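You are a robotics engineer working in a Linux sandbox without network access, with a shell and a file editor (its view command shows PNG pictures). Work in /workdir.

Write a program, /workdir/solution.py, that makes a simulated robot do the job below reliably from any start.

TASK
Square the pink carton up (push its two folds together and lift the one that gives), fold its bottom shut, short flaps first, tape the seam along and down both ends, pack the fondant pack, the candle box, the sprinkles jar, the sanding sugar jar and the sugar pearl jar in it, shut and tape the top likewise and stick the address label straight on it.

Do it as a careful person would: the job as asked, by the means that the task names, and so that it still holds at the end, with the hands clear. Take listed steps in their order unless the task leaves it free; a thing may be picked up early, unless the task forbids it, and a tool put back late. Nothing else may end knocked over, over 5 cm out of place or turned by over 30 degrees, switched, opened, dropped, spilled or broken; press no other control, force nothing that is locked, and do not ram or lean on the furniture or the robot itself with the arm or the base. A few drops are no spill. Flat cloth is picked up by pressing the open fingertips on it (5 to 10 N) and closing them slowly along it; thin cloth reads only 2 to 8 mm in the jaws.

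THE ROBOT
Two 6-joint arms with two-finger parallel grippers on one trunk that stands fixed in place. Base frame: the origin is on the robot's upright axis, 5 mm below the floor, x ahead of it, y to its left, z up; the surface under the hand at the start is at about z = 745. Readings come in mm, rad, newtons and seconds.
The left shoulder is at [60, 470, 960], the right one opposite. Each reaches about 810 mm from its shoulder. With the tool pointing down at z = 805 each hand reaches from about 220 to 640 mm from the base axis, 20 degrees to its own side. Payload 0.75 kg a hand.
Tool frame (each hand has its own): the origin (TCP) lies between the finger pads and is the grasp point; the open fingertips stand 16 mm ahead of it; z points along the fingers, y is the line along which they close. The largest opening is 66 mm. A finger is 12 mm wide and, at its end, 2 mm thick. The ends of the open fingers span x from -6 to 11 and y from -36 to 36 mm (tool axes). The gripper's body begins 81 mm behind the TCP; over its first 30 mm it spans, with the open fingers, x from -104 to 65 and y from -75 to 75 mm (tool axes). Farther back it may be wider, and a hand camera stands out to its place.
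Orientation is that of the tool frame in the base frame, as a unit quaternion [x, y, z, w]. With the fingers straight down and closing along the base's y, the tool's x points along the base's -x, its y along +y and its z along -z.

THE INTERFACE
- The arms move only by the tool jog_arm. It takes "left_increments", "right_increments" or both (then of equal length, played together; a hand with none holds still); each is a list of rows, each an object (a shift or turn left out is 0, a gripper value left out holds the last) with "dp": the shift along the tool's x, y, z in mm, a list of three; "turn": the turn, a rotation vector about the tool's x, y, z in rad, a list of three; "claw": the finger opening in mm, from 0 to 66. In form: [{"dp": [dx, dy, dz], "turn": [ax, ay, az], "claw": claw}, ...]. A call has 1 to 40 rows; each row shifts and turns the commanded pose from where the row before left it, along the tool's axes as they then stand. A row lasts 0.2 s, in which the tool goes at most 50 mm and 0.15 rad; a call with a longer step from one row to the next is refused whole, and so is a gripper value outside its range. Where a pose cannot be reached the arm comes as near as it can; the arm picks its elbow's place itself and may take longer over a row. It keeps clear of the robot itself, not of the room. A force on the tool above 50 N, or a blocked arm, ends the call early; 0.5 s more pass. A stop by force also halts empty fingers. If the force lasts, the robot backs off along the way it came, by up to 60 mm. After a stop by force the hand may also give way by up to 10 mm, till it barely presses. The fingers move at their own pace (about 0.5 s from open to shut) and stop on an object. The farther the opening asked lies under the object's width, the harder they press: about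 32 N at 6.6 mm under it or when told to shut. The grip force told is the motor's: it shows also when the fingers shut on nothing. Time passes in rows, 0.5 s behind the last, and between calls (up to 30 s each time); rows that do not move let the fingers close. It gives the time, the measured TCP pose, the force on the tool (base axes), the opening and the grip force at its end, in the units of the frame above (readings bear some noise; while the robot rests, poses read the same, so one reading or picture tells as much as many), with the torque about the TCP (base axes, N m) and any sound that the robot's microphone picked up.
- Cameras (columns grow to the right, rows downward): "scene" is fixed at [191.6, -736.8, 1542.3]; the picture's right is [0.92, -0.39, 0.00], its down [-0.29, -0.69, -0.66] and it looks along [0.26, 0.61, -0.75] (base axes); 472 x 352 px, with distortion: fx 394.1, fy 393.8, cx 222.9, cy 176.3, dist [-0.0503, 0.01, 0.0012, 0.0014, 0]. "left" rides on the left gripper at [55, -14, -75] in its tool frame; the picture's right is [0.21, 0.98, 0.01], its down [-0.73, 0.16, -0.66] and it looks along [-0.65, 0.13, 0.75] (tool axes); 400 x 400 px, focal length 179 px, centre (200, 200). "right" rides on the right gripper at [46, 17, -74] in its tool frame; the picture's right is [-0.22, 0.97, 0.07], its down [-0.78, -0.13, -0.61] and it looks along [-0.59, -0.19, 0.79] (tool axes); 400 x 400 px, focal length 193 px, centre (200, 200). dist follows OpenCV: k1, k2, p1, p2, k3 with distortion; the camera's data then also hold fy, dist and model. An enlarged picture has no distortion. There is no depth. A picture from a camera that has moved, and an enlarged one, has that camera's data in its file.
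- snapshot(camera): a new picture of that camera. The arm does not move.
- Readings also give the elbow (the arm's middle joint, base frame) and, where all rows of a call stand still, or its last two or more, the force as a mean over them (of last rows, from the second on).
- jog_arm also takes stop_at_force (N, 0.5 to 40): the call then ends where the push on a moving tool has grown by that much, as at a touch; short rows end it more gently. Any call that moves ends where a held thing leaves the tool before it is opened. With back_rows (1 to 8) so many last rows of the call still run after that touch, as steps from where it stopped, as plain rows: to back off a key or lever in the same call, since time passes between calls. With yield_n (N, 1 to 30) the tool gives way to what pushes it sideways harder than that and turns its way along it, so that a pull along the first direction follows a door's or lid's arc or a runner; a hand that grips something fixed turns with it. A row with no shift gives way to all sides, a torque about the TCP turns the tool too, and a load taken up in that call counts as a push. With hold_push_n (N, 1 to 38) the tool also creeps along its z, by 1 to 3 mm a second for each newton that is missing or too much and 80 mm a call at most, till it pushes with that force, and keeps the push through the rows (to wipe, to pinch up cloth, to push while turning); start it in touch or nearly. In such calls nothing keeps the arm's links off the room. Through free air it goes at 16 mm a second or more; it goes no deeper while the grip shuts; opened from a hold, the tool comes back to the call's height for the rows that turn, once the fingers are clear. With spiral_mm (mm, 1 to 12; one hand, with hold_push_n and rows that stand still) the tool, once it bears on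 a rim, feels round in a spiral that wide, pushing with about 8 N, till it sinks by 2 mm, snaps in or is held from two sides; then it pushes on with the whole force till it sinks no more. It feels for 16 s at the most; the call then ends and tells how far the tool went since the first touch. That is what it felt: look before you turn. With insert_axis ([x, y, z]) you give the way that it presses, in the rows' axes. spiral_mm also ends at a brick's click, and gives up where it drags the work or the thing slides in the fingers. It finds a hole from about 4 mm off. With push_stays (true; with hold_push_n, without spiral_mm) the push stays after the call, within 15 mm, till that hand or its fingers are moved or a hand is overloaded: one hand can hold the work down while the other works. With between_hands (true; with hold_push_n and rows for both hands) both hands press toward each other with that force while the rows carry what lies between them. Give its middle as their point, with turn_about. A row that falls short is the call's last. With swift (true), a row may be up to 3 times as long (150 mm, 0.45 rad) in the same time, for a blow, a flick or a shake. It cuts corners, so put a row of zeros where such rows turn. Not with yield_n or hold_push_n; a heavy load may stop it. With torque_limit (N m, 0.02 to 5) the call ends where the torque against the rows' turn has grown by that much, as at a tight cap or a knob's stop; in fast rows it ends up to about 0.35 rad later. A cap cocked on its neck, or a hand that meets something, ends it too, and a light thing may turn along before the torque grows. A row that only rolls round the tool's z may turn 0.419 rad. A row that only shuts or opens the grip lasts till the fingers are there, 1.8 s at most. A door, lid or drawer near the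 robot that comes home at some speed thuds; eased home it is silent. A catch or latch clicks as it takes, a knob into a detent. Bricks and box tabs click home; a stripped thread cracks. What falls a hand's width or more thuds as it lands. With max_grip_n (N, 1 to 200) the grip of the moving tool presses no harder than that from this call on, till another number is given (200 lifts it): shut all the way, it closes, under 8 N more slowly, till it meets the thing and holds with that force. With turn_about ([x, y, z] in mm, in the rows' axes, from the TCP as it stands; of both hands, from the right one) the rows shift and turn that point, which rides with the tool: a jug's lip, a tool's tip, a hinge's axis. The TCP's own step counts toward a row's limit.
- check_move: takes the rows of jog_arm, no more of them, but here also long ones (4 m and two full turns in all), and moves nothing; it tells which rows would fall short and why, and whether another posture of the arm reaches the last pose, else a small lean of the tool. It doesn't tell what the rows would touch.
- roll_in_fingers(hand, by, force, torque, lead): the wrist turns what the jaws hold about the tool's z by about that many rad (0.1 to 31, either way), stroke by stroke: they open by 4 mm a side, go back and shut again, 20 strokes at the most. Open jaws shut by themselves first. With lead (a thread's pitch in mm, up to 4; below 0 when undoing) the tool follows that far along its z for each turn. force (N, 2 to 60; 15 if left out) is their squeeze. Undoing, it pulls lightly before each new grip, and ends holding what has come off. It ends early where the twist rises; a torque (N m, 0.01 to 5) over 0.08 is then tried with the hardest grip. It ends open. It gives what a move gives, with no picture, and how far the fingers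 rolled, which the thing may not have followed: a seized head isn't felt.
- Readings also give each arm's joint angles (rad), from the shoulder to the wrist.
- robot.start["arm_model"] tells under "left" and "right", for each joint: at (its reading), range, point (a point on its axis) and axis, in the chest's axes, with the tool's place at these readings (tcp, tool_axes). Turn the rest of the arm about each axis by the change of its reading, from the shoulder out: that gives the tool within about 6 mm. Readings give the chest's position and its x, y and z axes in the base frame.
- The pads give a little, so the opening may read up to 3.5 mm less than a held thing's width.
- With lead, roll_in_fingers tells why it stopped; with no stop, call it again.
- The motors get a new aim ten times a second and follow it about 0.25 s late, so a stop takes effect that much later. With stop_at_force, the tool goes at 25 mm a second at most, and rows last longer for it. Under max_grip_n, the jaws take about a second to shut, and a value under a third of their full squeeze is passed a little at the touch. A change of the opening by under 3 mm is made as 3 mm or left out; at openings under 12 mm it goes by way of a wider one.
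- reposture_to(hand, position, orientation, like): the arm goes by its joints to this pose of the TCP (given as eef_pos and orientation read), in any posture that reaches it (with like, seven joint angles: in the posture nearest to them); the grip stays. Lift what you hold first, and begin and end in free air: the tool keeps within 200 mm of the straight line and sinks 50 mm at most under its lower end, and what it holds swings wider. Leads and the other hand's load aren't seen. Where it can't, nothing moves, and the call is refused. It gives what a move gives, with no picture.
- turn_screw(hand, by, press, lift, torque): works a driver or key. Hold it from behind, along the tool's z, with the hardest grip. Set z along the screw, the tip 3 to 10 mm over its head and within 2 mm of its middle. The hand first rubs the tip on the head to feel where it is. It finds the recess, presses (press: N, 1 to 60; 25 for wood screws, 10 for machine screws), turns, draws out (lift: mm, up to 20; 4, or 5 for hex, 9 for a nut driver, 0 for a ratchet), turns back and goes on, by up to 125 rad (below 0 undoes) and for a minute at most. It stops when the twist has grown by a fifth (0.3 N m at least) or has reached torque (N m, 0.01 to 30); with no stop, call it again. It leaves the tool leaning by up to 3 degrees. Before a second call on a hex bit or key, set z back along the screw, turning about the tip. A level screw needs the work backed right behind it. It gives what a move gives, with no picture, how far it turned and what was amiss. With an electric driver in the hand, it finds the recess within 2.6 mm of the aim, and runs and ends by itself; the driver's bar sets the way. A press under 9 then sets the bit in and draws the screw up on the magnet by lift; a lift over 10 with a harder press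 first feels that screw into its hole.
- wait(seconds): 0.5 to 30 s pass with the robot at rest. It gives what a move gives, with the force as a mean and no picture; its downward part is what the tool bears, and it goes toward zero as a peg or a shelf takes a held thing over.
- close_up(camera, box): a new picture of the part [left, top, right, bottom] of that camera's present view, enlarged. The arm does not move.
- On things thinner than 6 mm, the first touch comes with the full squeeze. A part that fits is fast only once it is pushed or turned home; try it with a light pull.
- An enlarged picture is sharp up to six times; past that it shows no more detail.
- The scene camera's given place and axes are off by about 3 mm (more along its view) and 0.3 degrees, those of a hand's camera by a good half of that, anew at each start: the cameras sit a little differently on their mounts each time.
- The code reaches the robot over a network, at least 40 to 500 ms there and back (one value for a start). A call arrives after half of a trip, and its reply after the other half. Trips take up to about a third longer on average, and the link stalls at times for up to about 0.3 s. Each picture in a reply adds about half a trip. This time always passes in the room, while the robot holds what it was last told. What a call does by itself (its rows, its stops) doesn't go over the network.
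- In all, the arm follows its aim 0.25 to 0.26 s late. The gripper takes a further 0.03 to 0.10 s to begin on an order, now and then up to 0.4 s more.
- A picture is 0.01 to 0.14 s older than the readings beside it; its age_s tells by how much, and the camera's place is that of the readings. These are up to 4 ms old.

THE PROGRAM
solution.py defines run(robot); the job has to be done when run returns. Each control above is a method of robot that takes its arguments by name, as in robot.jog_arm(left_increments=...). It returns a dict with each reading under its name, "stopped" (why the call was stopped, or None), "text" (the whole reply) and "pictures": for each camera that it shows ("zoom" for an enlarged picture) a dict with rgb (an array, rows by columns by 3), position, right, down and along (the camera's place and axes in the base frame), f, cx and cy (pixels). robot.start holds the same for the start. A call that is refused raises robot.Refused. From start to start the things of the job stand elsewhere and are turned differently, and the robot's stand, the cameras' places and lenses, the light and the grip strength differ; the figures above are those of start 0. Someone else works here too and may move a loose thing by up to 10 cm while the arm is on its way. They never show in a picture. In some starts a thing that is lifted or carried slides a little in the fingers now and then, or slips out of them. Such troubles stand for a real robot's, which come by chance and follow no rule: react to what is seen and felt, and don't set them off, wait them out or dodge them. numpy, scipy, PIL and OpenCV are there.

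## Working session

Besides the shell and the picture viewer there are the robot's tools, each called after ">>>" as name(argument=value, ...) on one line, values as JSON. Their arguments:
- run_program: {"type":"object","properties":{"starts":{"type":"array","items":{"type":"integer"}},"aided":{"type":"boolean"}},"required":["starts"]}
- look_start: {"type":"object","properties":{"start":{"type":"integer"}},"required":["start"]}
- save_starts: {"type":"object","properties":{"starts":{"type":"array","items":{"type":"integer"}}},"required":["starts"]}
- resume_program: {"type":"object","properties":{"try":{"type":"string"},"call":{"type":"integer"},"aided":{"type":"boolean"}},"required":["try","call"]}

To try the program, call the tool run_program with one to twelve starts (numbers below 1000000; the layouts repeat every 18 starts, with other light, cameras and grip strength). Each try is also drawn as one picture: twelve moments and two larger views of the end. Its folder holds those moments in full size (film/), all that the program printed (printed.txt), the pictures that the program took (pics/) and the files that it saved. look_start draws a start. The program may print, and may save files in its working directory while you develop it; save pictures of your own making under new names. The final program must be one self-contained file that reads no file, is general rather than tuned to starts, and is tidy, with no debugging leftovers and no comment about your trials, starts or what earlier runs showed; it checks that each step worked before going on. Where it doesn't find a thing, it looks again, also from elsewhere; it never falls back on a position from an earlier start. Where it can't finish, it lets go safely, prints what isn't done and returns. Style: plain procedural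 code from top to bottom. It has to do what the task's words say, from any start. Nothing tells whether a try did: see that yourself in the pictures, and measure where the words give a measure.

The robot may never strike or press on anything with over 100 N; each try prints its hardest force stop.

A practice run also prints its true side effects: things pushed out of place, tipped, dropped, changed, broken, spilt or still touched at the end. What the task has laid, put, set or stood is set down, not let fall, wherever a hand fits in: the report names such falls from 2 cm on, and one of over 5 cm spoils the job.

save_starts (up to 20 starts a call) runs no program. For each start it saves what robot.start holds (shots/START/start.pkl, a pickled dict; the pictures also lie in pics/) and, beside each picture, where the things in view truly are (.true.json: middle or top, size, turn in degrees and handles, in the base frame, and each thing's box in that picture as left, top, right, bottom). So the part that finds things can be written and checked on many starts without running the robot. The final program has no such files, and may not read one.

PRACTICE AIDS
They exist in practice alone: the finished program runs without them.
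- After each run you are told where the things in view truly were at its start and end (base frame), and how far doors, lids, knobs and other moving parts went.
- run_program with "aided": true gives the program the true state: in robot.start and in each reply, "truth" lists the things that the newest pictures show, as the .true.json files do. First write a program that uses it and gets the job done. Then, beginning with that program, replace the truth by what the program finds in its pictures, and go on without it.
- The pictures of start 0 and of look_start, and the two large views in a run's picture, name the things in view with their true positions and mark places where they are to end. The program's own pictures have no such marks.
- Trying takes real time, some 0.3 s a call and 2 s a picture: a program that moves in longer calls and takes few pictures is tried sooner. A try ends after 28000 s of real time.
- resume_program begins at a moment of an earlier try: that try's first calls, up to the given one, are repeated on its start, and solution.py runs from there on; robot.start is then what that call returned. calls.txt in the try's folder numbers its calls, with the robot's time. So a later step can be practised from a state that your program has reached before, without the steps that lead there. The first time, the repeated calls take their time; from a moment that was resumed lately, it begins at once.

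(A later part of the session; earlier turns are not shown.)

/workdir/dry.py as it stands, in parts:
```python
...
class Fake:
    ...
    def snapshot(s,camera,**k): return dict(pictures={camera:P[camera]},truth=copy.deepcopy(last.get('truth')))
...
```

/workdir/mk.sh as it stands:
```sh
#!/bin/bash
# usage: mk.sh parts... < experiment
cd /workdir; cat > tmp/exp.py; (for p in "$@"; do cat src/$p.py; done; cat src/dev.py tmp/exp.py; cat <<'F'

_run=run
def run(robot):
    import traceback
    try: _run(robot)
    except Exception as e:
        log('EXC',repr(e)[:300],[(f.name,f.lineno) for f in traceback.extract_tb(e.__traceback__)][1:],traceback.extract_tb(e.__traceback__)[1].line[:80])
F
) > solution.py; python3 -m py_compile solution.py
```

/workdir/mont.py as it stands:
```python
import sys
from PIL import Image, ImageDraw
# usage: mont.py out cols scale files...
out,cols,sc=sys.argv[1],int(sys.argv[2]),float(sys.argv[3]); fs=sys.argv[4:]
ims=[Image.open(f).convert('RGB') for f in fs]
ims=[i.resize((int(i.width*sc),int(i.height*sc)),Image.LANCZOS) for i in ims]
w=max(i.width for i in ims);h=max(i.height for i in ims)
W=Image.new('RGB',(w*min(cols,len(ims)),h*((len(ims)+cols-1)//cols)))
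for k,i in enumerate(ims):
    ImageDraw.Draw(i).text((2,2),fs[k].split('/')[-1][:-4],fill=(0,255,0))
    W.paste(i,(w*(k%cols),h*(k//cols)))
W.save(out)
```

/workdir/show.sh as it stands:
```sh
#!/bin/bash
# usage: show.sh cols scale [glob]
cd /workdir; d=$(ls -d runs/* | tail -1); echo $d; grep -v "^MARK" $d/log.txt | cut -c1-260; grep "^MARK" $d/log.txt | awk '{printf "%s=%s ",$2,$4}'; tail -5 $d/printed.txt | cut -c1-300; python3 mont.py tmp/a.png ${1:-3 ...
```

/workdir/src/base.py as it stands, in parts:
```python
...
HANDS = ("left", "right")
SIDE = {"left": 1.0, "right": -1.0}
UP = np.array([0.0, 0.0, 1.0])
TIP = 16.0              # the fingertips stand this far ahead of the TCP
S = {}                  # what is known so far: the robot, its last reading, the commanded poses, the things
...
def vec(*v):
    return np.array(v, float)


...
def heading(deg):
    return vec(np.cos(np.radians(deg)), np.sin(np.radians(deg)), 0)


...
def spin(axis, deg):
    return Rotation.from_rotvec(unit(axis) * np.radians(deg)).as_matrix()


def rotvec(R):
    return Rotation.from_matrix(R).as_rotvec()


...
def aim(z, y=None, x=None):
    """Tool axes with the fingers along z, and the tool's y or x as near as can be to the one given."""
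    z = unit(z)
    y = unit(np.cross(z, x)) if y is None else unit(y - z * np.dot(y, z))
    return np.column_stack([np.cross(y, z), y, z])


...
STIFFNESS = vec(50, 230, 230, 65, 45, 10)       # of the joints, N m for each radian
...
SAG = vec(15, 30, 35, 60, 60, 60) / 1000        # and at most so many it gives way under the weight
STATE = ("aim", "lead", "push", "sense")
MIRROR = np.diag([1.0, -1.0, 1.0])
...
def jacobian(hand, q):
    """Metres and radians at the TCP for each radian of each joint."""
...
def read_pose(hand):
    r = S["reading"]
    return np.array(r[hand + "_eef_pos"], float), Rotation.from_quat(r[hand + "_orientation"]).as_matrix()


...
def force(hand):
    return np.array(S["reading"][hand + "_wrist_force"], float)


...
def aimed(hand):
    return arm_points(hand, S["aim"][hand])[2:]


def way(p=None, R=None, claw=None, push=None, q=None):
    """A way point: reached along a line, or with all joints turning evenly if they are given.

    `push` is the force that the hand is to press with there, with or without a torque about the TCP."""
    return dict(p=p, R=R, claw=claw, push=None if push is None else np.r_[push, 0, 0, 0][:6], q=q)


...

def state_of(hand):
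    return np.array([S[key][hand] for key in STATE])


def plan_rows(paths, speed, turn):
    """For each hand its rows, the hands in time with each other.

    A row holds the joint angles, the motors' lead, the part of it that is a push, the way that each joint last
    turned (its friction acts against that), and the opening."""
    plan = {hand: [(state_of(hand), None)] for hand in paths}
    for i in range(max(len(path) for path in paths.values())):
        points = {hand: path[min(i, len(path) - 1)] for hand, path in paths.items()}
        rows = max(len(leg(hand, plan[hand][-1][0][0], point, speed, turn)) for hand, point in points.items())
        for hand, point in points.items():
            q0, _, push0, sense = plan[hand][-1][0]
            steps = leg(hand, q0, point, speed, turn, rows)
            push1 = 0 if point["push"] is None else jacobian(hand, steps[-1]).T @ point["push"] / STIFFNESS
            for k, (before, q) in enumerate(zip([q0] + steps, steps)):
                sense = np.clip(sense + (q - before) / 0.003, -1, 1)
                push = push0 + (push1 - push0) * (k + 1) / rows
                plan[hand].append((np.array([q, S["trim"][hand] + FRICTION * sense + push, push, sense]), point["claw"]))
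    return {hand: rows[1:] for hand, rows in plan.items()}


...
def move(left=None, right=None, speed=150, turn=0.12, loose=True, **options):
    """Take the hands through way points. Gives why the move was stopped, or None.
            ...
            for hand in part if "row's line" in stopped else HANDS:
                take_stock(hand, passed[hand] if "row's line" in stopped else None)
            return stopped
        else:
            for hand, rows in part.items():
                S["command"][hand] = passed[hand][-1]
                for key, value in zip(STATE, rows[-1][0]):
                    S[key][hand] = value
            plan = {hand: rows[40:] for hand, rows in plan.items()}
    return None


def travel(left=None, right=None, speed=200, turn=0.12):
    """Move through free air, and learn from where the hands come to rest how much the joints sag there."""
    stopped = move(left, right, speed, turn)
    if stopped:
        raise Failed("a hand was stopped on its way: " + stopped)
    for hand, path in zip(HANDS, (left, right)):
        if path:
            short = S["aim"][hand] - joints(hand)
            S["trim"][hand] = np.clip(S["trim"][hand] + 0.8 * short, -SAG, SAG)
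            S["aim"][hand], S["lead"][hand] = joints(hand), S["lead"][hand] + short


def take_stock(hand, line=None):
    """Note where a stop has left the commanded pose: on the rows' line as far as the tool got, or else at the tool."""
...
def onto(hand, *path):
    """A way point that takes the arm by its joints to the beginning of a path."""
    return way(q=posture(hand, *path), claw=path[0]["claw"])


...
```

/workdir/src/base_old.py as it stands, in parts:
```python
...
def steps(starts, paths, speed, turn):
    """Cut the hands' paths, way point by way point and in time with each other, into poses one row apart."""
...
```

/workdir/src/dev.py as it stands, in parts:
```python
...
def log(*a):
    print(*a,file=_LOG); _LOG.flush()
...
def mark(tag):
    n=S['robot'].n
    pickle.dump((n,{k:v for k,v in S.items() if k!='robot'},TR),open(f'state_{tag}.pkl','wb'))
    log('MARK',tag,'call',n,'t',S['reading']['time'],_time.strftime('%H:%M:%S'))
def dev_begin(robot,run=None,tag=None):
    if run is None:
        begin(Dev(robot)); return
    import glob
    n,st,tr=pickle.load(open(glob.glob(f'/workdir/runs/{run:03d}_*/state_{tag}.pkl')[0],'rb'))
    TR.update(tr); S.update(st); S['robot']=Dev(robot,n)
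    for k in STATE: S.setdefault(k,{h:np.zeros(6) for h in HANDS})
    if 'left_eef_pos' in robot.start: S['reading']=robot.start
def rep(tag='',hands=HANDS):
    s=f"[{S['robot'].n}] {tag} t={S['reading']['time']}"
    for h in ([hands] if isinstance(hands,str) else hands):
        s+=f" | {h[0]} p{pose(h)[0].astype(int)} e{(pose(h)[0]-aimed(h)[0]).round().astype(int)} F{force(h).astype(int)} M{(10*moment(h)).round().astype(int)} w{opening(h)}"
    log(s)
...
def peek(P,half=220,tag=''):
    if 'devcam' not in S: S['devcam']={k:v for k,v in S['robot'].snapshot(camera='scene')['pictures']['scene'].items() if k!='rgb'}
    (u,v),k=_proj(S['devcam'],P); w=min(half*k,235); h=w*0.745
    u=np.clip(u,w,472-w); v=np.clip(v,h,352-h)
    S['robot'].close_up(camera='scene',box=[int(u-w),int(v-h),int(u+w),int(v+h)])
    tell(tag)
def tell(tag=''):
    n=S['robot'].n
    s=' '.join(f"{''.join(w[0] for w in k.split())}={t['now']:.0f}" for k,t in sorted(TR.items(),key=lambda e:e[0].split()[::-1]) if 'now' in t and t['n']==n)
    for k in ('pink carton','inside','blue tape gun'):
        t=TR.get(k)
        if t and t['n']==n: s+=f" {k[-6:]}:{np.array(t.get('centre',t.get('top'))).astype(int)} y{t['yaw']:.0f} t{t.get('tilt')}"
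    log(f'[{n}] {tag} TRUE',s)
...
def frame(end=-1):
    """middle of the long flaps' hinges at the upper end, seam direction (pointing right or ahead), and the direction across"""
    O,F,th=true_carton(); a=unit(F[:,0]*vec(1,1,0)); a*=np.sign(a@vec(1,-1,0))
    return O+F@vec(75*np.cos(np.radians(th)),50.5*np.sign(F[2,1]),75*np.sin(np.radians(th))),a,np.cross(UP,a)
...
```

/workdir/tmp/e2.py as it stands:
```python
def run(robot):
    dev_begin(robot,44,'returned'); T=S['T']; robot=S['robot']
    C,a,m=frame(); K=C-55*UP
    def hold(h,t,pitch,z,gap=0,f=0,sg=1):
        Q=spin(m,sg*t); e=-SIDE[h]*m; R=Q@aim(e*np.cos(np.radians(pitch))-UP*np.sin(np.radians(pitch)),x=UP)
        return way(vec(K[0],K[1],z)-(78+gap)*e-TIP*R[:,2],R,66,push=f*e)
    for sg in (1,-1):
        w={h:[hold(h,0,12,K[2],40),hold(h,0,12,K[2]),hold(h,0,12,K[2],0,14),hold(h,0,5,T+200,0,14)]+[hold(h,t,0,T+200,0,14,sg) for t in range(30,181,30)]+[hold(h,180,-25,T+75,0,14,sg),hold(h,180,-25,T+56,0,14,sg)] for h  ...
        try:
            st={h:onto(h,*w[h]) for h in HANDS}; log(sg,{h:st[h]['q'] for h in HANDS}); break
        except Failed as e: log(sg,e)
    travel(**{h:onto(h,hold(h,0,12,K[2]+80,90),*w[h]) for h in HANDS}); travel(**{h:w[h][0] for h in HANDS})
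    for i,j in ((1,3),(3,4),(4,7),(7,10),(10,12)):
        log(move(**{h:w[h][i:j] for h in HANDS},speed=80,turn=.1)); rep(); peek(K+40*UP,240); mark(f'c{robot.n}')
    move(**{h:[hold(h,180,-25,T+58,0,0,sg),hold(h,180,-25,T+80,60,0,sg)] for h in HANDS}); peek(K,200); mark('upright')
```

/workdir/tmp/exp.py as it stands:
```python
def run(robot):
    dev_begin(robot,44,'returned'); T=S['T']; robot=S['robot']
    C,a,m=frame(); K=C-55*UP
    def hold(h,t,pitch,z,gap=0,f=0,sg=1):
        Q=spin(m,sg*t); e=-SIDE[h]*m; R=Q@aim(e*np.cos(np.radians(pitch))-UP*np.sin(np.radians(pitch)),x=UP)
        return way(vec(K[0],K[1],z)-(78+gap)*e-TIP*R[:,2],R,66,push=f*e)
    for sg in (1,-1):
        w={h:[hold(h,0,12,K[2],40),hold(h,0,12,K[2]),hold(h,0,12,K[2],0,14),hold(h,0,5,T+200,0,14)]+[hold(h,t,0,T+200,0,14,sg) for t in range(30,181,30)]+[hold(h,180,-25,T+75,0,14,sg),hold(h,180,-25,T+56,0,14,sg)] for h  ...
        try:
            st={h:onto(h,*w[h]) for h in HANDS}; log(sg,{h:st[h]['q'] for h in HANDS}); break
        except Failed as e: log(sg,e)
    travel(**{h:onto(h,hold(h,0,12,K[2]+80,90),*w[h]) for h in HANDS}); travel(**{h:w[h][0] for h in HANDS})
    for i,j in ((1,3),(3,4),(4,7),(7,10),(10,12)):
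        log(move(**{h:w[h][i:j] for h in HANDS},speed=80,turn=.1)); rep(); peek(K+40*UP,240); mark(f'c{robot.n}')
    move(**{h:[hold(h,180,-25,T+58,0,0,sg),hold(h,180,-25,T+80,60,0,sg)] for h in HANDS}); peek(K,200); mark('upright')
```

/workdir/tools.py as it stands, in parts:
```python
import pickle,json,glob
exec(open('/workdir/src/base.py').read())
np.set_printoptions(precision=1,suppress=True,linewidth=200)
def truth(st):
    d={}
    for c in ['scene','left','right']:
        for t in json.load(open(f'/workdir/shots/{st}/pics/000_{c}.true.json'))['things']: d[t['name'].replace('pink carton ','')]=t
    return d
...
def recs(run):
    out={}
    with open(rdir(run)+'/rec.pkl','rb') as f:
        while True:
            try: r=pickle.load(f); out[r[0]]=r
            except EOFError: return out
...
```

View /workdir/tmp/a.png

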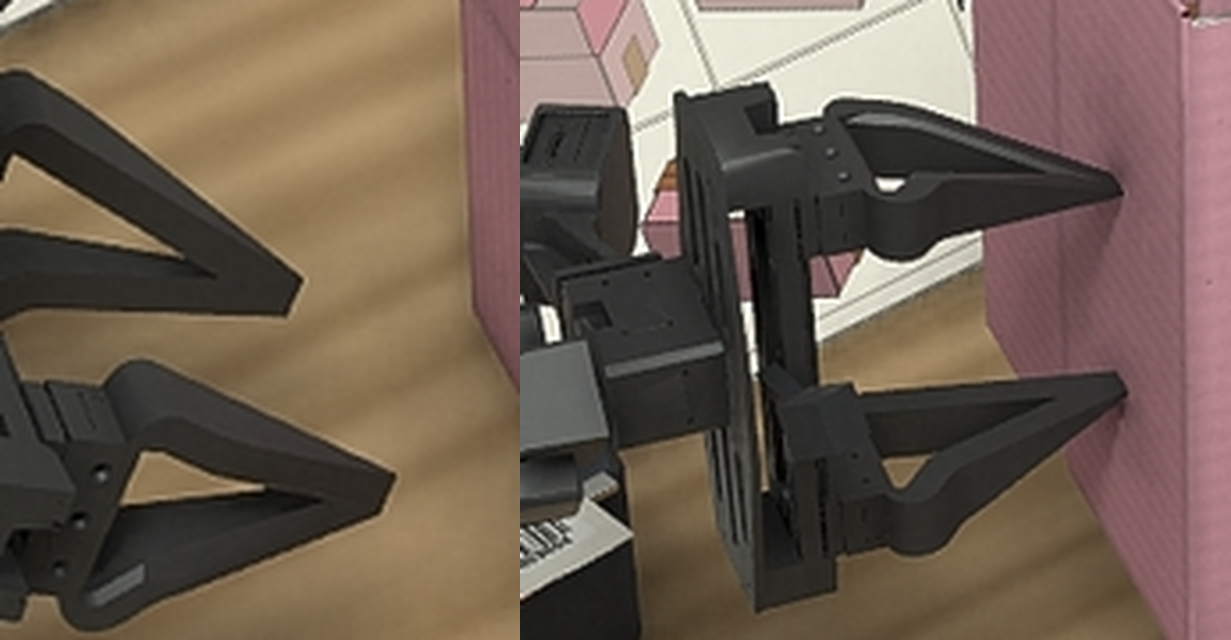

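```bash
cd /workdir; python3 -c "
from tools import *
for st in (6,0,3):
  print({k:t['size'] for k,t in truth(st).items() if k.split()[-1] in('jar','box','pack','carton','label')})"; ./mk.sh base <<'E'
def run(robot):
    dev_begin(robot,45,'upright'); T=S['T']; robot=S['robot']
    travel(**{h:way(aimed(h)[0]+150*UP) for h in HANDS})
    for kind in ('long','short'):
        C,a,m=frame()
        def drag(h,t,f=0,r=48):
            o,half,dz=(SIDE[h]*m,75,0) if kind=='long' else (-SIDE[h]*a,110,-3.5)
            R=aim(-UP-.55*SIDE[h]*m,x=SIDE[h]*m); s,c=np.sin(np.radians(t)),np.cos(np.radians(t))
            return way(C+(half+r*s-4*c)*o+(dz+r*c+3*s)*UP-TIP*R[:,2],R,0,push=f*(c*o-s*UP))
        w={h:[drag(h,*k) for k in ((-30,0),(0,0),(30,3),(60,5),(80,6),(100,8))] for h in HANDS}
        travel(**{h:onto(h,dict(w[h][0],p=w[h][0]['p']+60*UP),*w[h]) for h in HANDS}); travel(**{h:w[h][0] for h in HANDS}); rep()
        log(move(**w,speed=60)); rep(); peek(C,220)
        move(**{h:[drag(h,60),way(drag(h,60)['p']+90*UP)] for h in HANDS},speed=80); peek(C,220); mark(kind)
    travel(right=onto('right',way(vec(350,-350,1050),aim(-UP,x=vec(-1,0,0)))))
    for P,yaw,hgt,wid,grip,(s,d,z) in (((306,216),5,34,47,5,(-45,0,0)),((445,245),86,25,43,6,(-45,0,34)),((462,351),0,70,44,15,(62,-38,0)),((292,340),0,70,44,15,(62,38,0)),((368,320),0,70,44,15,(15,0,0))):
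        C,a,m=frame(); g=hgt-(8 if hgt>50 else 3)
        p=vec(*P,T+g); x=heading(yaw); x*=np.sign(x@(vec(60,470,0)-p)); R=aim(-UP,x=x)
        travel(left=onto('left',way(p*vec(1,1,0)+(T+200)*UP,R,66),way(p,R))); travel(left=way(p+45*UP)); move(left=way(p),speed=80)
        move(left=[way(claw=0)]+[way()]*6,max_grip_n=grip); rep('grip','left')
        q=C+s*a+d*m; q[2]=T+6+z+g; R=aim(-UP,x=m)
        travel(left=[way(p+200*UP),onto('left',way(q+(200-z)*UP,R),way(q,R))]); travel(left=way(q+(85-z)*UP)); rep('','left')
        log(move(left=way(q),speed=60)); rep('','left'); peek(C,200)
        move(left=[way(claw=wid+10),way(),way(q+(200-z)*UP)],speed=100,max_grip_n=200); mark(f'c{robot.n}')
    robot.snapshot(camera='left'); tell(); mark('packed')
E
python3 dry.py 45 173
```

```text
{'pink carton': [220.0, 101.0, 4.0], 'fondant pack': [75.0, 45.0, 31.0], 'candle box': [82.0, 43.0, 25.0], 'sprinkles jar': [44.0, 44.0, 67.0], 'sanding sugar jar': [44.0, 44.0, 67.0], 'sugar pearl jar': [44.0, 44.0, 67.0], 'address label': [76.0, 114.0, 0.0]}
{'fondant pack': [78.0, 47.0, 34.0], 'candle box': [81.0, 42.0, 24.0], 'sprinkles jar': [43.0, 43.0, 72.0], 'sanding sugar jar': [43.0, 43.0, 72.0], 'sugar pearl jar': [43.0, 43.0, 72.0], 'address label': [76.0, 114.0, 0.0]}
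{'pink carton': [220.0, 101.0, 4.0], 'fondant pack': [80.0, 48.0, 32.0], 'candle box': [76.0, 40.0, 25.0], 'sprinkles jar': [46.0, 46.0, 72.0], 'sanding sugar jar': [46.0, 46.0, 72.0], 'sugar pearl jar': [46.0, 46.0, 72.0], 'address label': [76.0, 114.0, 0.0]}
EXC Failed('the left arm does not reach [ 442.  -64. 1007.]') [('run', 448), ('onto', 315), ('posture', 307)] travel(left=[way(p+200*UP),onto('left',way(q+(200-z)*UP,R),way(q,R))]); travel(l
```

```bash
cd /workdir; ./mk.sh base <<'E'
def run(robot):
    dev_begin(robot,44,'returned'); T=S['T']; robot=S['robot']
    C,a,m=frame(); K=C-78*UP; W=vec(410,-185,0)
    def hold(h,t,pitch,z,gap=0,f=0):
        Q=spin(m,-t); e=-SIDE[h]*m; R=Q@aim(e*np.cos(np.radians(pitch))-UP*np.sin(np.radians(pitch)),x=UP); k=K+(W-K)*t/180
        return way(vec(k[0],k[1],z)-(78+gap)*e-TIP*R[:,2],R,66,push=f*e)
    w={h:[hold(h,0,40,K[2],40),hold(h,0,40,K[2]),hold(h,0,40,K[2],0,14),hold(h,0,5,T+200,0,14)]+[hold(h,t,0,T+200,0,14) for t in range(30,181,30)]+[hold(h,180,-40,T+110,0,14),hold(h,180,-40,T+78,0,14)] for h in HANDS}
    travel(**{h:onto(h,hold(h,0,40,K[2]+80,90),*w[h]) for h in HANDS}); travel(**{h:w[h][0] for h in HANDS})
    for i,j in ((1,3),(3,12)):
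        log(move(**{h:w[h][i:j] for h in HANDS},speed=80,turn=.1)); rep(); peek(K+40*UP,240)
    move(**{h:[hold(h,180,-40,T+80),hold(h,180,-40,T+100,60)] for h in HANDS}); peek(W+850*UP,200); mark('upright')
    travel(**{h:way(aimed(h)[0]+120*UP) for h in HANDS})
    for kind in ('long','short'):
        C,a,m=frame()
        def drag(h,t,f=0,r=48):
            o,half,dz=(SIDE[h]*m,75,0) if kind=='long' else (-SIDE[h]*a,110,-3.5)
            R=aim(-UP-(m-.4*a if h=='left' else -.6*m),x=-UP); s,c=np.sin(np.radians(t)),np.cos(np.radians(t))
            return way(C+(half+r*s-4*c)*o+(dz+r*c+3*s)*UP-TIP*R[:,2],R,0,push=f*(c*o-s*UP))
        w={h:[drag(h,*k) for k in ((-40,0,70),(-10,1,55),(30,3),(60,5),(80,6),(100,8))] for h in HANDS}
        travel(**{h:onto(h,dict(w[h][0],p=w[h][0]['p']+45*UP),*w[h]) for h in HANDS}); travel(**{h:w[h][0] for h in HANDS}); rep(); peek(C,220)
        log(move(**w,speed=60)); rep(); peek(C,220)
        move(**{h:[drag(h,60),way(drag(h,60)['p']+70*UP)] for h in HANDS},speed=80); peek(C,220); mark(kind)
E
python3 dry.py 44 159
```

```text
dry ok
```

>>> resume_program(try="044_start6", call=159, aided=true)

```text
start 6: the program ran to its end; ended at 296 s after 9 calls; force stops 2, the hardest at 64 N; side effects: order carton back bottom is still touched; order carton front bottom is still touched; picture: runs/046_start6/film.png
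truly, at the start (base frame, mm): pink carton middle [432.0, -75.0, 740.0], turned -91.0 degrees; fondant pack middle [306.0, 216.0, 754.0], turned 5.0 degrees; pink carton inside top [387.0, -74.0, 817.0], turned -91.0 degrees; candle box middle [445.0, 245.0, 751.0], turned 86.0 degrees; sprinkles jar middle [333.0, 128.0, 772.0], turned -109.0 degrees; sanding sugar jar middle [458.0, 92.0, 772.0], turned 113.0 degrees; sugar pearl jar middle [368.0, 320.0, 772.0], turned 46.0 degrees; address label middle [582.0, 206.0, 813.0], turned -80.0 degrees; pink carton left bottom flap middle [348.0, -38.0, 747.0], turned to 0.0 degrees (shut 90.0, open 0.0); pink carton front bottom flap middle [343.0, -73.0, 740.0], turned to 0.0 degrees (shut 90.0, open 0.0); pink carton back bottom flap middle [339.0, -223.0, 749.0], turned to 0.0 degrees (shut 90.0, open 0.0); pink carton left wall middle [433.0, -40.0, 747.0], turned to 2.0 degrees (shut 90.0, open 0.0); pink carton back wall middle [428.0, -225.0, 749.0], turned to 178.0 degrees (shut 90.0, open 0.0); pink carton left top flap middle [518.0, -42.0, 747.0], turned to 0.0 degrees (shut 90.0, open 0.0); pink carton front top flap middle [521.0, -78.0, 740.0], turned to 0.0 degrees (shut 90.0, open 0.0); label feeder middle [608.0, 210.0, 776.0], turned -80.0 degrees
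truly, at the end (base frame, mm): pink carton middle [409.0, -223.0, 863.0], turned -45.0 degrees; fondant pack middle [306.0, 216.0, 754.0], turned 5.0 degrees; pink carton inside top [463.0, -169.0, 908.0], turned -45.0 degrees; candle box middle [445.0, 245.0, 751.0], turned 86.0 degrees; sprinkles jar middle [292.0, 340.0, 772.0], turned -108.0 degrees; sanding sugar jar middle [462.0, 351.0, 772.0], turned 113.0 degrees; address label middle [582.0, 206.0, 813.0], turned -80.0 degrees; pink carton left bottom flap middle [413.0, -120.0, 910.0], turned to 89.9 degrees (shut 90.0, open 0.0); pink carton front bottom flap middle [436.0, -196.0, 914.0], turned to 90.2 degrees (shut 90.0, open 0.0); pink carton back bottom flap middle [495.0, -147.0, 914.0], turned to 90.2 degrees (shut 90.0, open 0.0); pink carton left wall middle [387.0, -92.0, 864.0], turned to 87.4 degrees (shut 90.0, open 0.0); pink carton back wall middle [523.0, -119.0, 864.0], turned to 92.6 degrees (shut 90.0, open 0.0); pink carton right wall middle [545.0, -250.0, 864.0], turned to 87.4 degrees (shut 90.0, open 0.0); pink carton front top flap middle [403.0, -229.0, 775.0], turned to -14.6 degrees (shut 90.0, open 0.0); pink carton left top flap middle [388.0, -90.0, 779.0], turned to -1.1 degrees (shut 90.0, open 0.0); pink carton back top flap middle [520.0, -123.0, 776.0], turned to 8.0 degrees (shut 90.0, open 0.0)
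truly, parts that move: pink carton left bottom flap turns from 90 (shut) to 0 (open) degrees: 0 at the start, 0 to 89.9 on the way, 89.9 at the end; pink carton front bottom flap turns from 90 (shut) to 0 (open) degrees: 0 at the start, 0 to 90.2 on the way, 90.2 at the end; pink carton back bottom flap turns from 90 (shut) to 0 (open) degrees: 0 at the start, 0 to 90.2 on the way, 90.2 at the end; pink carton left wall turns from 90 (shut) to 0 (open) degrees: 2 at the start, 2 to 87.4 on the way, 87.4 at the end; pink carton back wall turns from 90 (shut) to 0 (open) degrees: 178 at the start, 92.6 to 178 on the way, 92.6 at the end; pink carton left top flap turns from 90 (shut) to 0 (open) degrees: 0 at the start, -1.2 to 0 on the way, -1.1 at the end; pink carton front top flap turns from 90 (shut) to 0 (open) degrees: 0 at the start, -14.6 to 0.5 on the way, -14.6 at the end; pink carton right wall turns from 90 (shut) to 0 (open) degrees: 87.4 at the start, 87.4 to 87.4 on the way, 87.4 at the end
```

```bash
cd /workdir; ./show.sh 3 0.9 | sed 's/.bf=90 //g'
```

```text
runs/046_start6
None
[162]  t=281.5 | l p[420  78 841] e[ 4  5 -6] F[-2 28  3] M[ 0  1 -2] w65.9 | r p[ 373 -106  843] e[-1 -5 -4] F[ -7 -25   5] M[-3 -2  0] w65.9
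[163]  TRUE btf=-0 ftf=0 ltf=-0 bw=93 lw=87 rw=87 carton:[376 -88 865] y-13 t90 inside:[393 -13 909] y-13 tNone
  [165] stopped in row 13 (right hand): the force on the tool passed its limit at 64 N (the readings are from after the stop); the commanded pose is now the measured one
stopped in row 13 (right hand): the force on the tool passed its limit at 64 N (the readings are from after the stop); the commanded pose is now the measured one
[165]  t=294.3 | l p[ 435 -108  925] e[0 0 0] F[-2  2  0] M[0 0 0] w65.9 | r p[ 412 -262  923] e[0 0 0] F[-2 -1  3] M[-1 -3  1] w65.9
[166]  TRUE btf=15 ftf=-14 ltf=-1 bw=93 lw=87 rw=87 carton:[ 401 -222  863] y-46 t90 inside:[ 457 -169  907] y-46 tNone
  [167] stopped in row 4 (right hand): the force on the tool passed its limit at 50 N (the readings are from after the stop); the commanded pose is now the measured one
[168]  TRUE btf=8 ftf=-15 ltf=-1 bw=93 lw=87 rw=87 carton:[ 409 -223  863] y-45 t89 inside:[ 463 -169  908] y-45 tNone
EXC Failed('the left arm does not reach [ 441. -109. 1047.]') [('run', 439), ('travel', 277), ('move', 249), ('plan_rows', 204), ('<genexpr>', 204), ('leg', 183)] travel(**{h:way(aimed(h)[0]+120*UP) for h in HANDS})
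upright=168 
```

View /workdir/tmp/a.png

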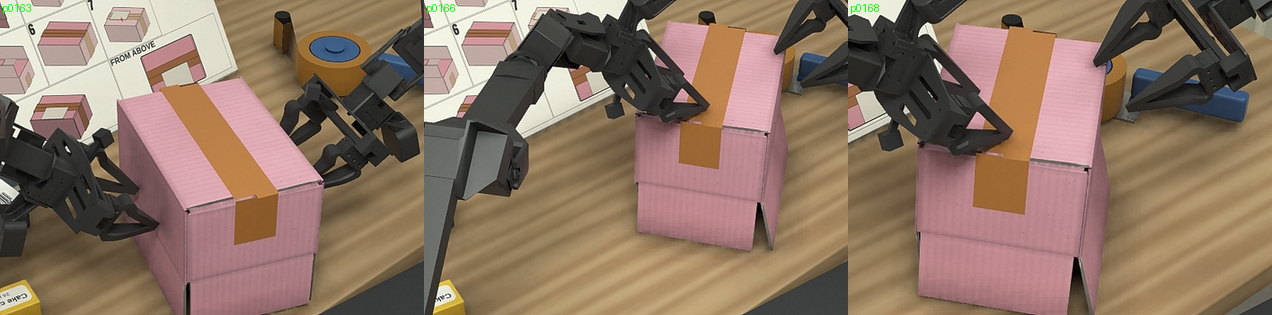

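```bash
cd /workdir; python3 -c "
from tools import *
R=recs(46)
for n in (162,164): r=R[n][3]; print(n,r['time'],[(r[h+'_eef_pos'],r[h+'_wrist_force']) for h in HANDS])
"; ls runs/046_start6/film; python3 mont.py tmp/a.png 4 0.6 $(ls runs/046_start6/film/*.png | sed -n '5,12p')
```

```text
162 281.5 [([412.2, 78.5, 840.1], [-2.1, 28.4, 3.4]), ([363.1, -110.5, 839.8], [-7.9, -25.7, 5.4])]
164 291.2 [([419.8, -78.0, 927.6], [-8.5, 10.6, 7.7]), ([362.3, -260.7, 924.0], [3.4, 2.2, -6.4])]
00_272s.png
01_272s.png
02_272s.png
03_291s.png
04_291s.png
05_291s.png
06_291s.png
07_291s.png
08_291s.png
09_296s.png
10_296s.png
11_296s.png
```

View /workdir/tmp/a.png

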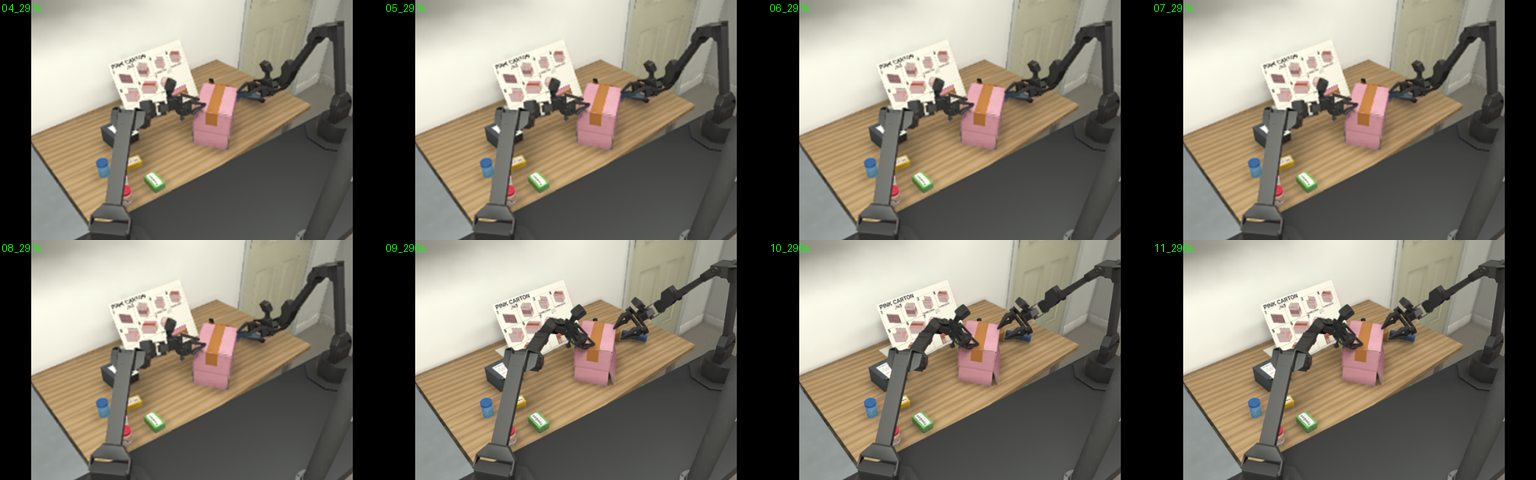

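```bash
cd /workdir; sed -e "s/for i,j in ((1,3),(3,12)):/for i,j in ((1,3),(3,4),(4,5),(5,7),(7,10),(10,12)):\n        if i>3 and TR['left wall']['centre'][2]<890 and TR['back wall']['centre'][2]<890: return/" tmp/exp.py > tmp/e2.py; ./mk.sh base < tmp/e2.py;  python3 dry.py 44 159
```

```text
dry ok
```

>>> resume_program(try="044_start6", call=159, aided=true)

```text
start 6: the program ran to its end; ended at 285 s after 6 calls; force stops 0; side effects: none; picture: runs/047_start6/film.png
truly, at the start (base frame, mm): pink carton middle [432.0, -75.0, 740.0], turned -91.0 degrees; fondant pack middle [306.0, 216.0, 754.0], turned 5.0 degrees; pink carton inside top [387.0, -74.0, 817.0], turned -91.0 degrees; candle box middle [445.0, 245.0, 751.0], turned 86.0 degrees; sprinkles jar middle [333.0, 128.0, 772.0], turned -109.0 degrees; sanding sugar jar middle [458.0, 92.0, 772.0], turned 113.0 degrees; sugar pearl jar middle [368.0, 320.0, 772.0], turned 46.0 degrees; address label middle [582.0, 206.0, 813.0], turned -80.0 degrees; pink carton left bottom flap middle [348.0, -38.0, 747.0], turned to 0.0 degrees (shut 90.0, open 0.0); pink carton front bottom flap middle [343.0, -73.0, 740.0], turned to 0.0 degrees (shut 90.0, open 0.0); pink carton back bottom flap middle [339.0, -223.0, 749.0], turned to 0.0 degrees (shut 90.0, open 0.0); pink carton left wall middle [433.0, -40.0, 747.0], turned to 2.0 degrees (shut 90.0, open 0.0); pink carton back wall middle [428.0, -225.0, 749.0], turned to 178.0 degrees (shut 90.0, open 0.0); pink carton left top flap middle [518.0, -42.0, 747.0], turned to 0.0 degrees (shut 90.0, open 0.0); pink carton front top flap middle [521.0, -78.0, 740.0], turned to 0.0 degrees (shut 90.0, open 0.0); label feeder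 middle [608.0, 210.0, 776.0], turned -80.0 degrees
truly, at the end (base frame, mm): pink carton middle [376.0, -88.0, 865.0], turned -13.0 degrees; fondant pack middle [306.0, 216.0, 754.0], turned 5.0 degrees; pink carton inside top [393.0, -13.0, 909.0], turned -13.0 degrees; candle box middle [445.0, 245.0, 751.0], turned 86.0 degrees; sprinkles jar middle [292.0, 340.0, 772.0], turned -108.0 degrees; sugar pearl jar middle [368.0, 320.0, 772.0], turned 46.0 degrees; address label middle [582.0, 206.0, 813.0], turned -80.0 degrees; pink carton back bottom flap middle [408.0, 24.0, 915.0], turned to 90.2 degrees (shut 90.0, open 0.0); pink carton front bottom flap middle [385.0, -50.0, 915.0], turned to 90.2 degrees (shut 90.0, open 0.0); pink carton back wall middle [416.0, 61.0, 865.0], turned to 92.6 degrees (shut 90.0, open 0.0); pink carton right bottom flap middle [468.0, -28.0, 912.0], turned to 89.9 degrees (shut 90.0, open 0.0); pink carton left bottom flap middle [324.0, 1.0, 912.0], turned to 89.9 degrees (shut 90.0, open 0.0); pink carton front top flap middle [376.0, -87.0, 776.0], turned to 0.5 degrees (shut 90.0, open 0.0); pink carton back top flap middle [416.0, 61.0, 776.0], turned to -0.0 degrees (shut 90.0, open 0.0); pink carton left wall middle [287.0, 11.0, 865.0], turned to 87.4 degrees (shut 90.0, open 0.0); pink carton right wall middle [505.0, -38.0, 865.0], turned to 87.4 degrees (shut 90.0, open 0.0)
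truly, parts that move: pink carton left bottom flap turns from 90 (shut) to 0 (open) degrees: 0 at the start, 0 to 89.9 on the way, 89.9 at the end; pink carton front bottom flap turns from 90 (shut) to 0 (open) degrees: 0 at the start, 0 to 90.2 on the way, 90.2 at the end; pink carton back bottom flap turns from 90 (shut) to 0 (open) degrees: 0 at the start, 0 to 90.2 on the way, 90.2 at the end; pink carton left wall turns from 90 (shut) to 0 (open) degrees: 2 at the start, 2 to 87.4 on the way, 87.4 at the end; pink carton back wall turns from 90 (shut) to 0 (open) degrees: 178 at the start, 92.6 to 178 on the way, 92.6 at the end; pink carton left top flap turns from 90 (shut) to 0 (open) degrees: 0 at the start, -0.1 to 0 on the way, -0.1 at the end; pink carton front top flap turns from 90 (shut) to 0 (open) degrees: 0 at the start, 0 to 0.5 on the way, 0.5 at the end; pink carton right wall turns from 90 (shut) to 0 (open) degrees: 87.4 at the start, 87.4 to 87.4 on the way, 87.4 at the end
```

```bash
cd /workdir; ./show.sh 4 0.7 | sed 's/.bf=90 //g'
```

```text
runs/047_start6
None
[162]  t=281.6 | l p[421  78 841] e[ 5  5 -6] F[-1 27  3] M[1 0 0] w65.9 | r p[ 374 -106  843] e[-1 -5 -4] F[ -5 -24   4] M[-2 -1  0] w65.9
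[163]  TRUE btf=-0 ftf=0 ltf=-0 bw=93 lw=87 rw=87 carton:[376 -88 865] y-13 t90 inside:[393 -13 909] y-13 tNone
None
[164]  t=284.7 | l p[418  84 931] e[ 2  6 -9] F[ 2 -1  3] M[2 0 0] w65.9 | r p[ 372 -116  927] e[ -1 -11 -13] F[1 3 3] M[-2  1 -1] w65.9
[165]  TRUE btf=-0 ftf=0 ltf=-0 bw=93 lw=87 rw=87 carton:[376 -88 865] y-13 t90 inside:[393 -13 909] y-13 tNone
```

View /workdir/tmp/a.png

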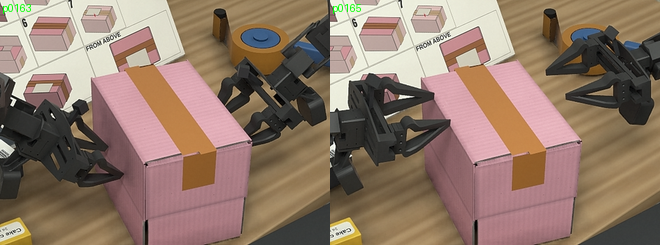

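```bash
cd /workdir; python3 -c "
from tools import *
for run in (45,47):
  R=recs(run)
  for n in (161,162,164):
    r=R[n][3]; print(run,n,r['time'],[(r[h+'_eef_pos'],R[n+1][4]['command'][h][0]) for h in HANDS])
print(R[164][3]['text'][:200]); print(R[162][3]['text'][-300:])
"; tail -4 runs/047_start6/calls.txt | cut -c1-400
```

```text
45 161 279.8 [([418.6, 113.5, 862.7], array([418.2, 110. , 857. ])), ([344.5, -136.3, 856.3], array([ 350.2, -136.1,  851.5]))]
45 162 281.5 [([408.0, 75.3, 858.3], array([353.8,  31.3, 858.9])), ([356.5, -105.3, 857.6], array([340.2, -79.4, 858.1]))]
45 164 283.6 [([402.0, 72.7, 927.2], array([353.1,  36.6, 939.6])), ([354.5, -104.4, 934.7], array([337. , -85.5, 935.4]))]
47 161 279.8 [([421.6, 113.8, 847.7], array([421.8, 108. , 843.4])), ([352.1, -141.1, 842.9], array([ 359.7, -140.1,  837.7]))]
47 162 281.6 [([413.1, 78.4, 839.8], array([356.1,  25.3, 848. ])), ([363.7, -110.6, 839.9], array([349.2, -77.1, 848.5]))]
47 164 284.7 [([406.6, 81.0, 927.3], array([353.5,  35.7, 929. ])), ([353.7, -113.5, 918.4], array([339.1, -85.5, 924. ]))]
time: 284.7
left_eef_pos: [406.6, 81.0, 927.3]
left_orientation: [-0.481, 0.592, -0.383, -0.521]
left_wrist_force: [2.1, -1.2, 3.6]
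left_moment: [0.21, 0.01, 0.05]
left_gripper_width: 65.9
left_grip_f
9, 0.0, 2.117, 1.676, 0.457, 0.827]
right_elbow: [189.0, -365.0, 1216.9]
left joints allow a turn about the tool's z of: [4.189, -1.745]
right joints allow a turn about the tool's z of: [2.094, -3.84]
chest position: [-0.0, -0.1, 959.9]
chest axes: [[1.0, 0.0, 0.0], [0.0, 1.0, 0.0], [0.0, 0.0, 1.0]]
162 281.6 s jog_arm
163 282.2 s close_up
164 284.7 s jog_arm
165 284.9 s close_up
```

```bash
cd /workdir; python3 -c "
from tools import *
for run in range(20,48):
  try: R=recs(run)
  except Exception: continue
  rows=[]
  for n in sorted(R):
    r=R[n][3]
    if R[n][1]!='jog_arm' or n+1 not in R or len(R[n+1])<5: continue
    c=R[n+1][4].get('command',R[n+1][4])
    rows.append((n,[(int(np.linalg.norm(c[h][0]-r[h+'_eef_pos'])),int(100*np.linalg.norm(rotvec(c[h][1].T@Rotation.from_quat(r[h+'_orientation']).as_matrix()))),int(np.linalg.norm(r[h+'_wrist_force']))) for h in HANDS]))
  for i,(n,g) in enumerate(rows):
    if max(x[0] for x in g)>48 or max(x[1] for x in g)>15: print(run,n,g,'->',rows[i+1][1] if i+1<len(rows) else None)
"
```

```text
28 96 [(49, 7, 30), (43, 5, 29)] -> [(66, 9, 37), (61, 7, 36)]
28 98 [(66, 9, 37), (61, 7, 36)] -> [(0, 0, 1), (0, 0, 1)]
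32 94 [(24, 6, 15), (60, 13, 28)] -> [(0, 0, 5), (0, 0, 6)]
33 108 [(54, 9, 22), (30, 5, 24)] -> [(71, 13, 22), (36, 6, 26)]
33 110 [(71, 13, 22), (36, 6, 26)] -> [(0, 0, 4), (0, 0, 6)]
35 97 [(37, 7, 35), (58, 11, 28)] -> [(1, 1, 10), (5, 2, 10)]
37 116 [(54, 11, 33), (4, 1, 9)] -> [(54, 11, 32), (10, 2, 9)]
37 118 [(54, 11, 32), (10, 2, 9)] -> [(54, 11, 32), (4, 2, 4)]
37 119 [(54, 11, 32), (4, 2, 4)] -> [(54, 11, 33), (8, 3, 7)]
37 121 [(54, 11, 33), (8, 3, 7)] -> [(54, 11, 32), (25, 7, 10)]
37 124 [(54, 11, 32), (25, 7, 10)] -> None
38 127 [(54, 11, 31), (10, 2, 15)] -> [(54, 11, 31), (11, 3, 21)]
38 128 [(54, 11, 31), (11, 3, 21)] -> [(54, 11, 32), (33, 4, 26)]
38 130 [(54, 11, 32), (33, 4, 26)] -> [(54, 11, 31), (12, 2, 22)]
38 132 [(54, 11, 31), (12, 2, 22)] -> [(54, 11, 30), (8, 5, 17)]
38 134 [(54, 11, 30), (8, 5, 17)] -> [(54, 11, 31), (4, 3, 15)]
38 136 [(54, 11, 31), (4, 3, 15)] -> None
39 118 [(55, 11, 32), (6, 3, 14)] -> [(55, 11, 32), (5, 2, 10)]
39 119 [(55, 11, 32), (5, 2, 10)] -> [(55, 11, 32), (15, 6, 10)]
39 121 [(55, 11, 32), (15, 6, 10)] -> [(55, 11, 32), (6, 2, 8)]
39 122 [(55, 11, 32), (6, 2, 8)] -> [(55, 11, 32), (10, 3, 15)]
39 123 [(55, 11, 32), (10, 3, 15)] -> [(55, 11, 32), (30, 5, 19)]
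39 125 [(55, 11, 32), (30, 5, 19)] -> [(2, 1, 11), (17, 4, 15)]
39 130 [(39, 5, 24), (56, 12, 22)] -> [(38, 5, 21), (8, 0, 4)]
40 125 [(55, 11, 31), (23, 4, 18)] -> [(55, 11, 31), (29, 4, 19)]
40 127 [(55, 11, 31), (29, 4, 19)] -> [(2, 2, 11), (17, 3, 15)]
40 132 [(38, 4, 23), (56, 12, 23)] -> [(38, 4, 22), (4, 2, 12)]
41 125 [(55, 11, 31), (17, 5, 16)] -> [(55, 11, 30), (15, 3, 10)]
41 127 [(55, 11, 30), (15, 3, 10)] -> [(2, 1, 11), (13, 3, 10)]
45 162 [(69, 13, 30), (30, 7, 25)] -> [(62, 12, 21), (25, 6, 13)]
45 164 [(62, 12, 21), (25, 6, 13)] -> [(59, 12, 21), (22, 5, 23)]
45 166 [(59, 12, 21), (22, 5, 23)] -> [(60, 12, 20), (24, 7, 20)]
45 168 [(60, 12, 20), (24, 7, 20)] -> [(67, 13, 26), (32, 9, 26)]
45 170 [(67, 13, 26), (32, 9, 26)] -> [(3, 1, 12), (3, 1, 8)]
46 162 [(77, 13, 28), (37, 7, 27)] -> [(98, 14, 15), (28, 7, 7)]
46 164 [(98, 14, 15), (28, 7, 7)] -> [(0, 0, 3), (0, 0, 4)]
47 162 [(78, 13, 27), (37, 7, 25)] -> [(69, 13, 4), (32, 7, 4)]
47 164 [(69, 13, 4), (32, 7, 4)] -> None
```

```bash
cd /workdir; python3 - <<'E'
s=open('src/base.py').read()
s=s.replace('''            push1 = 0 if point["push"] is None else jacobian(hand, steps[-1]).T @ point["push"] / STIFFNESS
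''','''            push1 = 0 if point["push"] is None else lead_for(hand, steps[-1], point["push"])
''')
s=s.replace('''def state_of(hand):''','''def lead_for(hand, q, push):
    """How far the motors must aim beyond the joint angles q for the hand to press with that force and torque."""
    J = jacobian(hand, q)
    lead = J.T @ push / STIFFNESS
    return lead / max(1.0, 1000 * np.linalg.norm(J[:3] @ lead) / (0.65 * LONGEST_LEAD))


def strain(hand):
    return np.linalg.norm(S["command"][hand][0] - read_pose(hand)[0])


def state_of(hand):''')
s=s.replace('''STATE = (''','''LONGEST_LEAD = 75.0     # the robot drops a command that lies farther than this from the tool
STATE = (''')
s=s.replace('''            plan = {hand: rows[40:] for hand, rows in plan.items()}
''','''            plan = {hand: rows[40:] for hand, rows in plan.items()}
            for hand in HANDS if max(map(strain, HANDS)) > LONGEST_LEAD else ():
                take_stock(hand)
''')
s=s.replace('''    for hand, path in zip(HANDS, (left, right)):
        if path:
            short''','''    for hand, path in zip(HANDS, (left, right)):
        if path and strain(hand) > 35 and np.linalg.norm(force(hand)) < 12:
            goal = way(q=S["aim"][hand])
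            take_stock(hand)
            move(**{hand: goal})
        if path:
            short''')
open('src/base.py','w').write(s)
E
sed -e "s/((1,3),(3,4),(4,5),(5,7),(7,10),(10,12))/((1,3),(3,4),(4,10),(10,12))/" -e "s/,0,14)/,0,11)/g" tmp/exp.py > tmp/e2.py; ./mk.sh base < tmp/e2.py;  python3 dry.py 44 159
```

```text
dry ok
```

>>> resume_program(try="044_start6", call=159, aided=true)

```text
start 6: the program ran to its end; ended at 299 s after 13 calls; force stops 0; side effects: none; picture: runs/048_start6/film.png
truly, at the start (base frame, mm): pink carton middle [432.0, -75.0, 740.0], turned -91.0 degrees; fondant pack middle [306.0, 216.0, 754.0], turned 5.0 degrees; pink carton inside top [387.0, -74.0, 817.0], turned -91.0 degrees; candle box middle [445.0, 245.0, 751.0], turned 86.0 degrees; sprinkles jar middle [333.0, 128.0, 772.0], turned -109.0 degrees; sanding sugar jar middle [458.0, 92.0, 772.0], turned 113.0 degrees; sugar pearl jar middle [368.0, 320.0, 772.0], turned 46.0 degrees; address label middle [582.0, 206.0, 813.0], turned -80.0 degrees; pink carton left bottom flap middle [348.0, -38.0, 747.0], turned to 0.0 degrees (shut 90.0, open 0.0); pink carton front bottom flap middle [343.0, -73.0, 740.0], turned to 0.0 degrees (shut 90.0, open 0.0); pink carton back bottom flap middle [339.0, -223.0, 749.0], turned to 0.0 degrees (shut 90.0, open 0.0); pink carton left wall middle [433.0, -40.0, 747.0], turned to 2.0 degrees (shut 90.0, open 0.0); pink carton back wall middle [428.0, -225.0, 749.0], turned to 178.0 degrees (shut 90.0, open 0.0); pink carton left top flap middle [518.0, -42.0, 747.0], turned to 0.0 degrees (shut 90.0, open 0.0); pink carton front top flap middle [521.0, -78.0, 740.0], turned to 0.0 degrees (shut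 90.0, open 0.0); label feeder middle [608.0, 210.0, 776.0], turned -80.0 degrees
truly, at the end (base frame, mm): pink carton middle [364.0, -400.0, 791.0], turned 163.0 degrees; fondant pack middle [306.0, 216.0, 754.0], turned 5.0 degrees; candle box middle [445.0, 245.0, 751.0], turned 86.0 degrees; sprinkles jar middle [292.0, 340.0, 772.0], turned -108.0 degrees; sanding sugar jar middle [462.0, 351.0, 772.0], turned 113.0 degrees; sugar pearl jar middle [368.0, 320.0, 772.0], turned 46.0 degrees; address label middle [582.0, 206.0, 813.0], turned -80.0 degrees; pink carton front top flap middle [373.0, -370.0, 864.0], turned to 54.0 degrees (shut 90.0, open 0.0); pink carton back top flap middle [402.0, -252.0, 880.0], turned to 1.4 degrees (shut 90.0, open 0.0); pink carton right top flap middle [276.0, -293.0, 876.0], turned to 0.2 degrees (shut 90.0, open 0.0); pink carton left top flap middle [490.0, -358.0, 876.0], turned to -0.1 degrees (shut 90.0, open 0.0); pink carton back wall middle [402.0, -251.0, 791.0], turned to 92.6 degrees (shut 90.0, open 0.0); pink carton right wall middle [276.0, -293.0, 791.0], turned to 87.4 degrees (shut 90.0, open 0.0); pink carton left wall middle [490.0, -358.0, 791.0], turned to 87.4 degrees (shut 90.0, open 0.0); pink carton front bottom flap middle [375.0, -363.0, 740.0], turned to 90.2 degrees (shut 90.0, open 0.0); pink carton back bottom flap middle [391.0, -287.0, 740.0], turned to 90.2 degrees (shut 90.0, open 0.0)
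truly, parts that move: pink carton left bottom flap turns from 90 (shut) to 0 (open) degrees: 0 at the start, 0 to 89.9 on the way, 89.9 at the end; pink carton front bottom flap turns from 90 (shut) to 0 (open) degrees: 0 at the start, 0 to 90.2 on the way, 90.2 at the end; pink carton back bottom flap turns from 90 (shut) to 0 (open) degrees: 0 at the start, 0 to 90.2 on the way, 90.2 at the end; pink carton left wall turns from 90 (shut) to 0 (open) degrees: 2 at the start, 2 to 87.4 on the way, 87.4 at the end; pink carton back wall turns from 90 (shut) to 0 (open) degrees: 178 at the start, 92.6 to 178 on the way, 92.6 at the end; pink carton left top flap turns from 90 (shut) to 0 (open) degrees: 0 at the start, -0.1 to 0 on the way, -0.1 at the end; pink carton front top flap turns from 90 (shut) to 0 (open) degrees: 0 at the start, 0 to 101.4 on the way, 54 at the end; pink carton right wall turns from 90 (shut) to 0 (open) degrees: 87.4 at the start, 87.4 to 87.4 on the way, 87.4 at the end
```

```bash
cd /workdir; ./show.sh 4 0.7 | sed 's/.bf=90 //g'
```

```text
runs/048_start6
None
[162]  t=281.7 | l p[420  78 841] e[ 5  5 -6] F[-3 23  3] M[ 0  1 -1] w65.9 | r p[ 374 -106  844] e[-1 -5 -3] F[ -6 -20   2] M[-2 -1  0] w65.9
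[163]  TRUE btf=-0 ftf=0 ltf=-0 bw=93 lw=87 rw=87 carton:[376 -88 865] y-13 t90 inside:[393 -13 909] y-13 tNone
None
[164]  t=284.2 | l p[415  75 937] e[-1 -2 -3] F[ 6 11  3] M[1 0 5] w65.9 | r p[ 372 -108  937] e[-2 -3 -3] F[  0 -10   4] M[ 0  1 -3] w65.9
[165]  TRUE btf=-0 ftf=0 ltf=-0 bw=93 lw=87 rw=87 carton:[373 -91 901] y-13 t90 inside:[391 -16 946] y-13 tNone
None
[166]  t=292.4 | l p[434 -92 928] e[  3   1 -11] F[-11  28   3] M[-3  1 -3] w65.9 | r p[ 390 -278  940] e[ 1 -2  2] F[ -3 -12   0] M[-2  3 -5] w65.9
[167]  TRUE btf=-0 ltf=-0 rtf=0 bw=93 lw=87 rw=87 inside:[ 412 -184  934] y167 tNone
None
[168]  t=295.4 | l p[ 388 -120  821] e[-42 -23  -6] F[-2  2  3] M[0 2 0] w65.9 | r p[ 376 -248  837] e[-13  25  10] F[2 0 6] M[1 1 1] w65.9
[169]  TRUE btf=1 ftf=101 ltf=-0 rtf=0 bw=93 lw=87 rw=87 inside:[ 385 -247  746] y168 tNone
[171]  TRUE btf=1 ftf=91 ltf=-0 rtf=0 bw=93 rw=87 carton:[ 362 -406  791] y164 t90 inside:[ 382 -332  746] y164 tNone
EXC Failed('the left arm does not reach [ 390. -288.  949.]') [('run', 466), ('onto', 333), ('posture', 325)] travel(**{h:onto(h,dict(w[h][0],p=w[h][0]['p']+45*UP),*w[h]) for h in HANDS}); t
upright=171 
```

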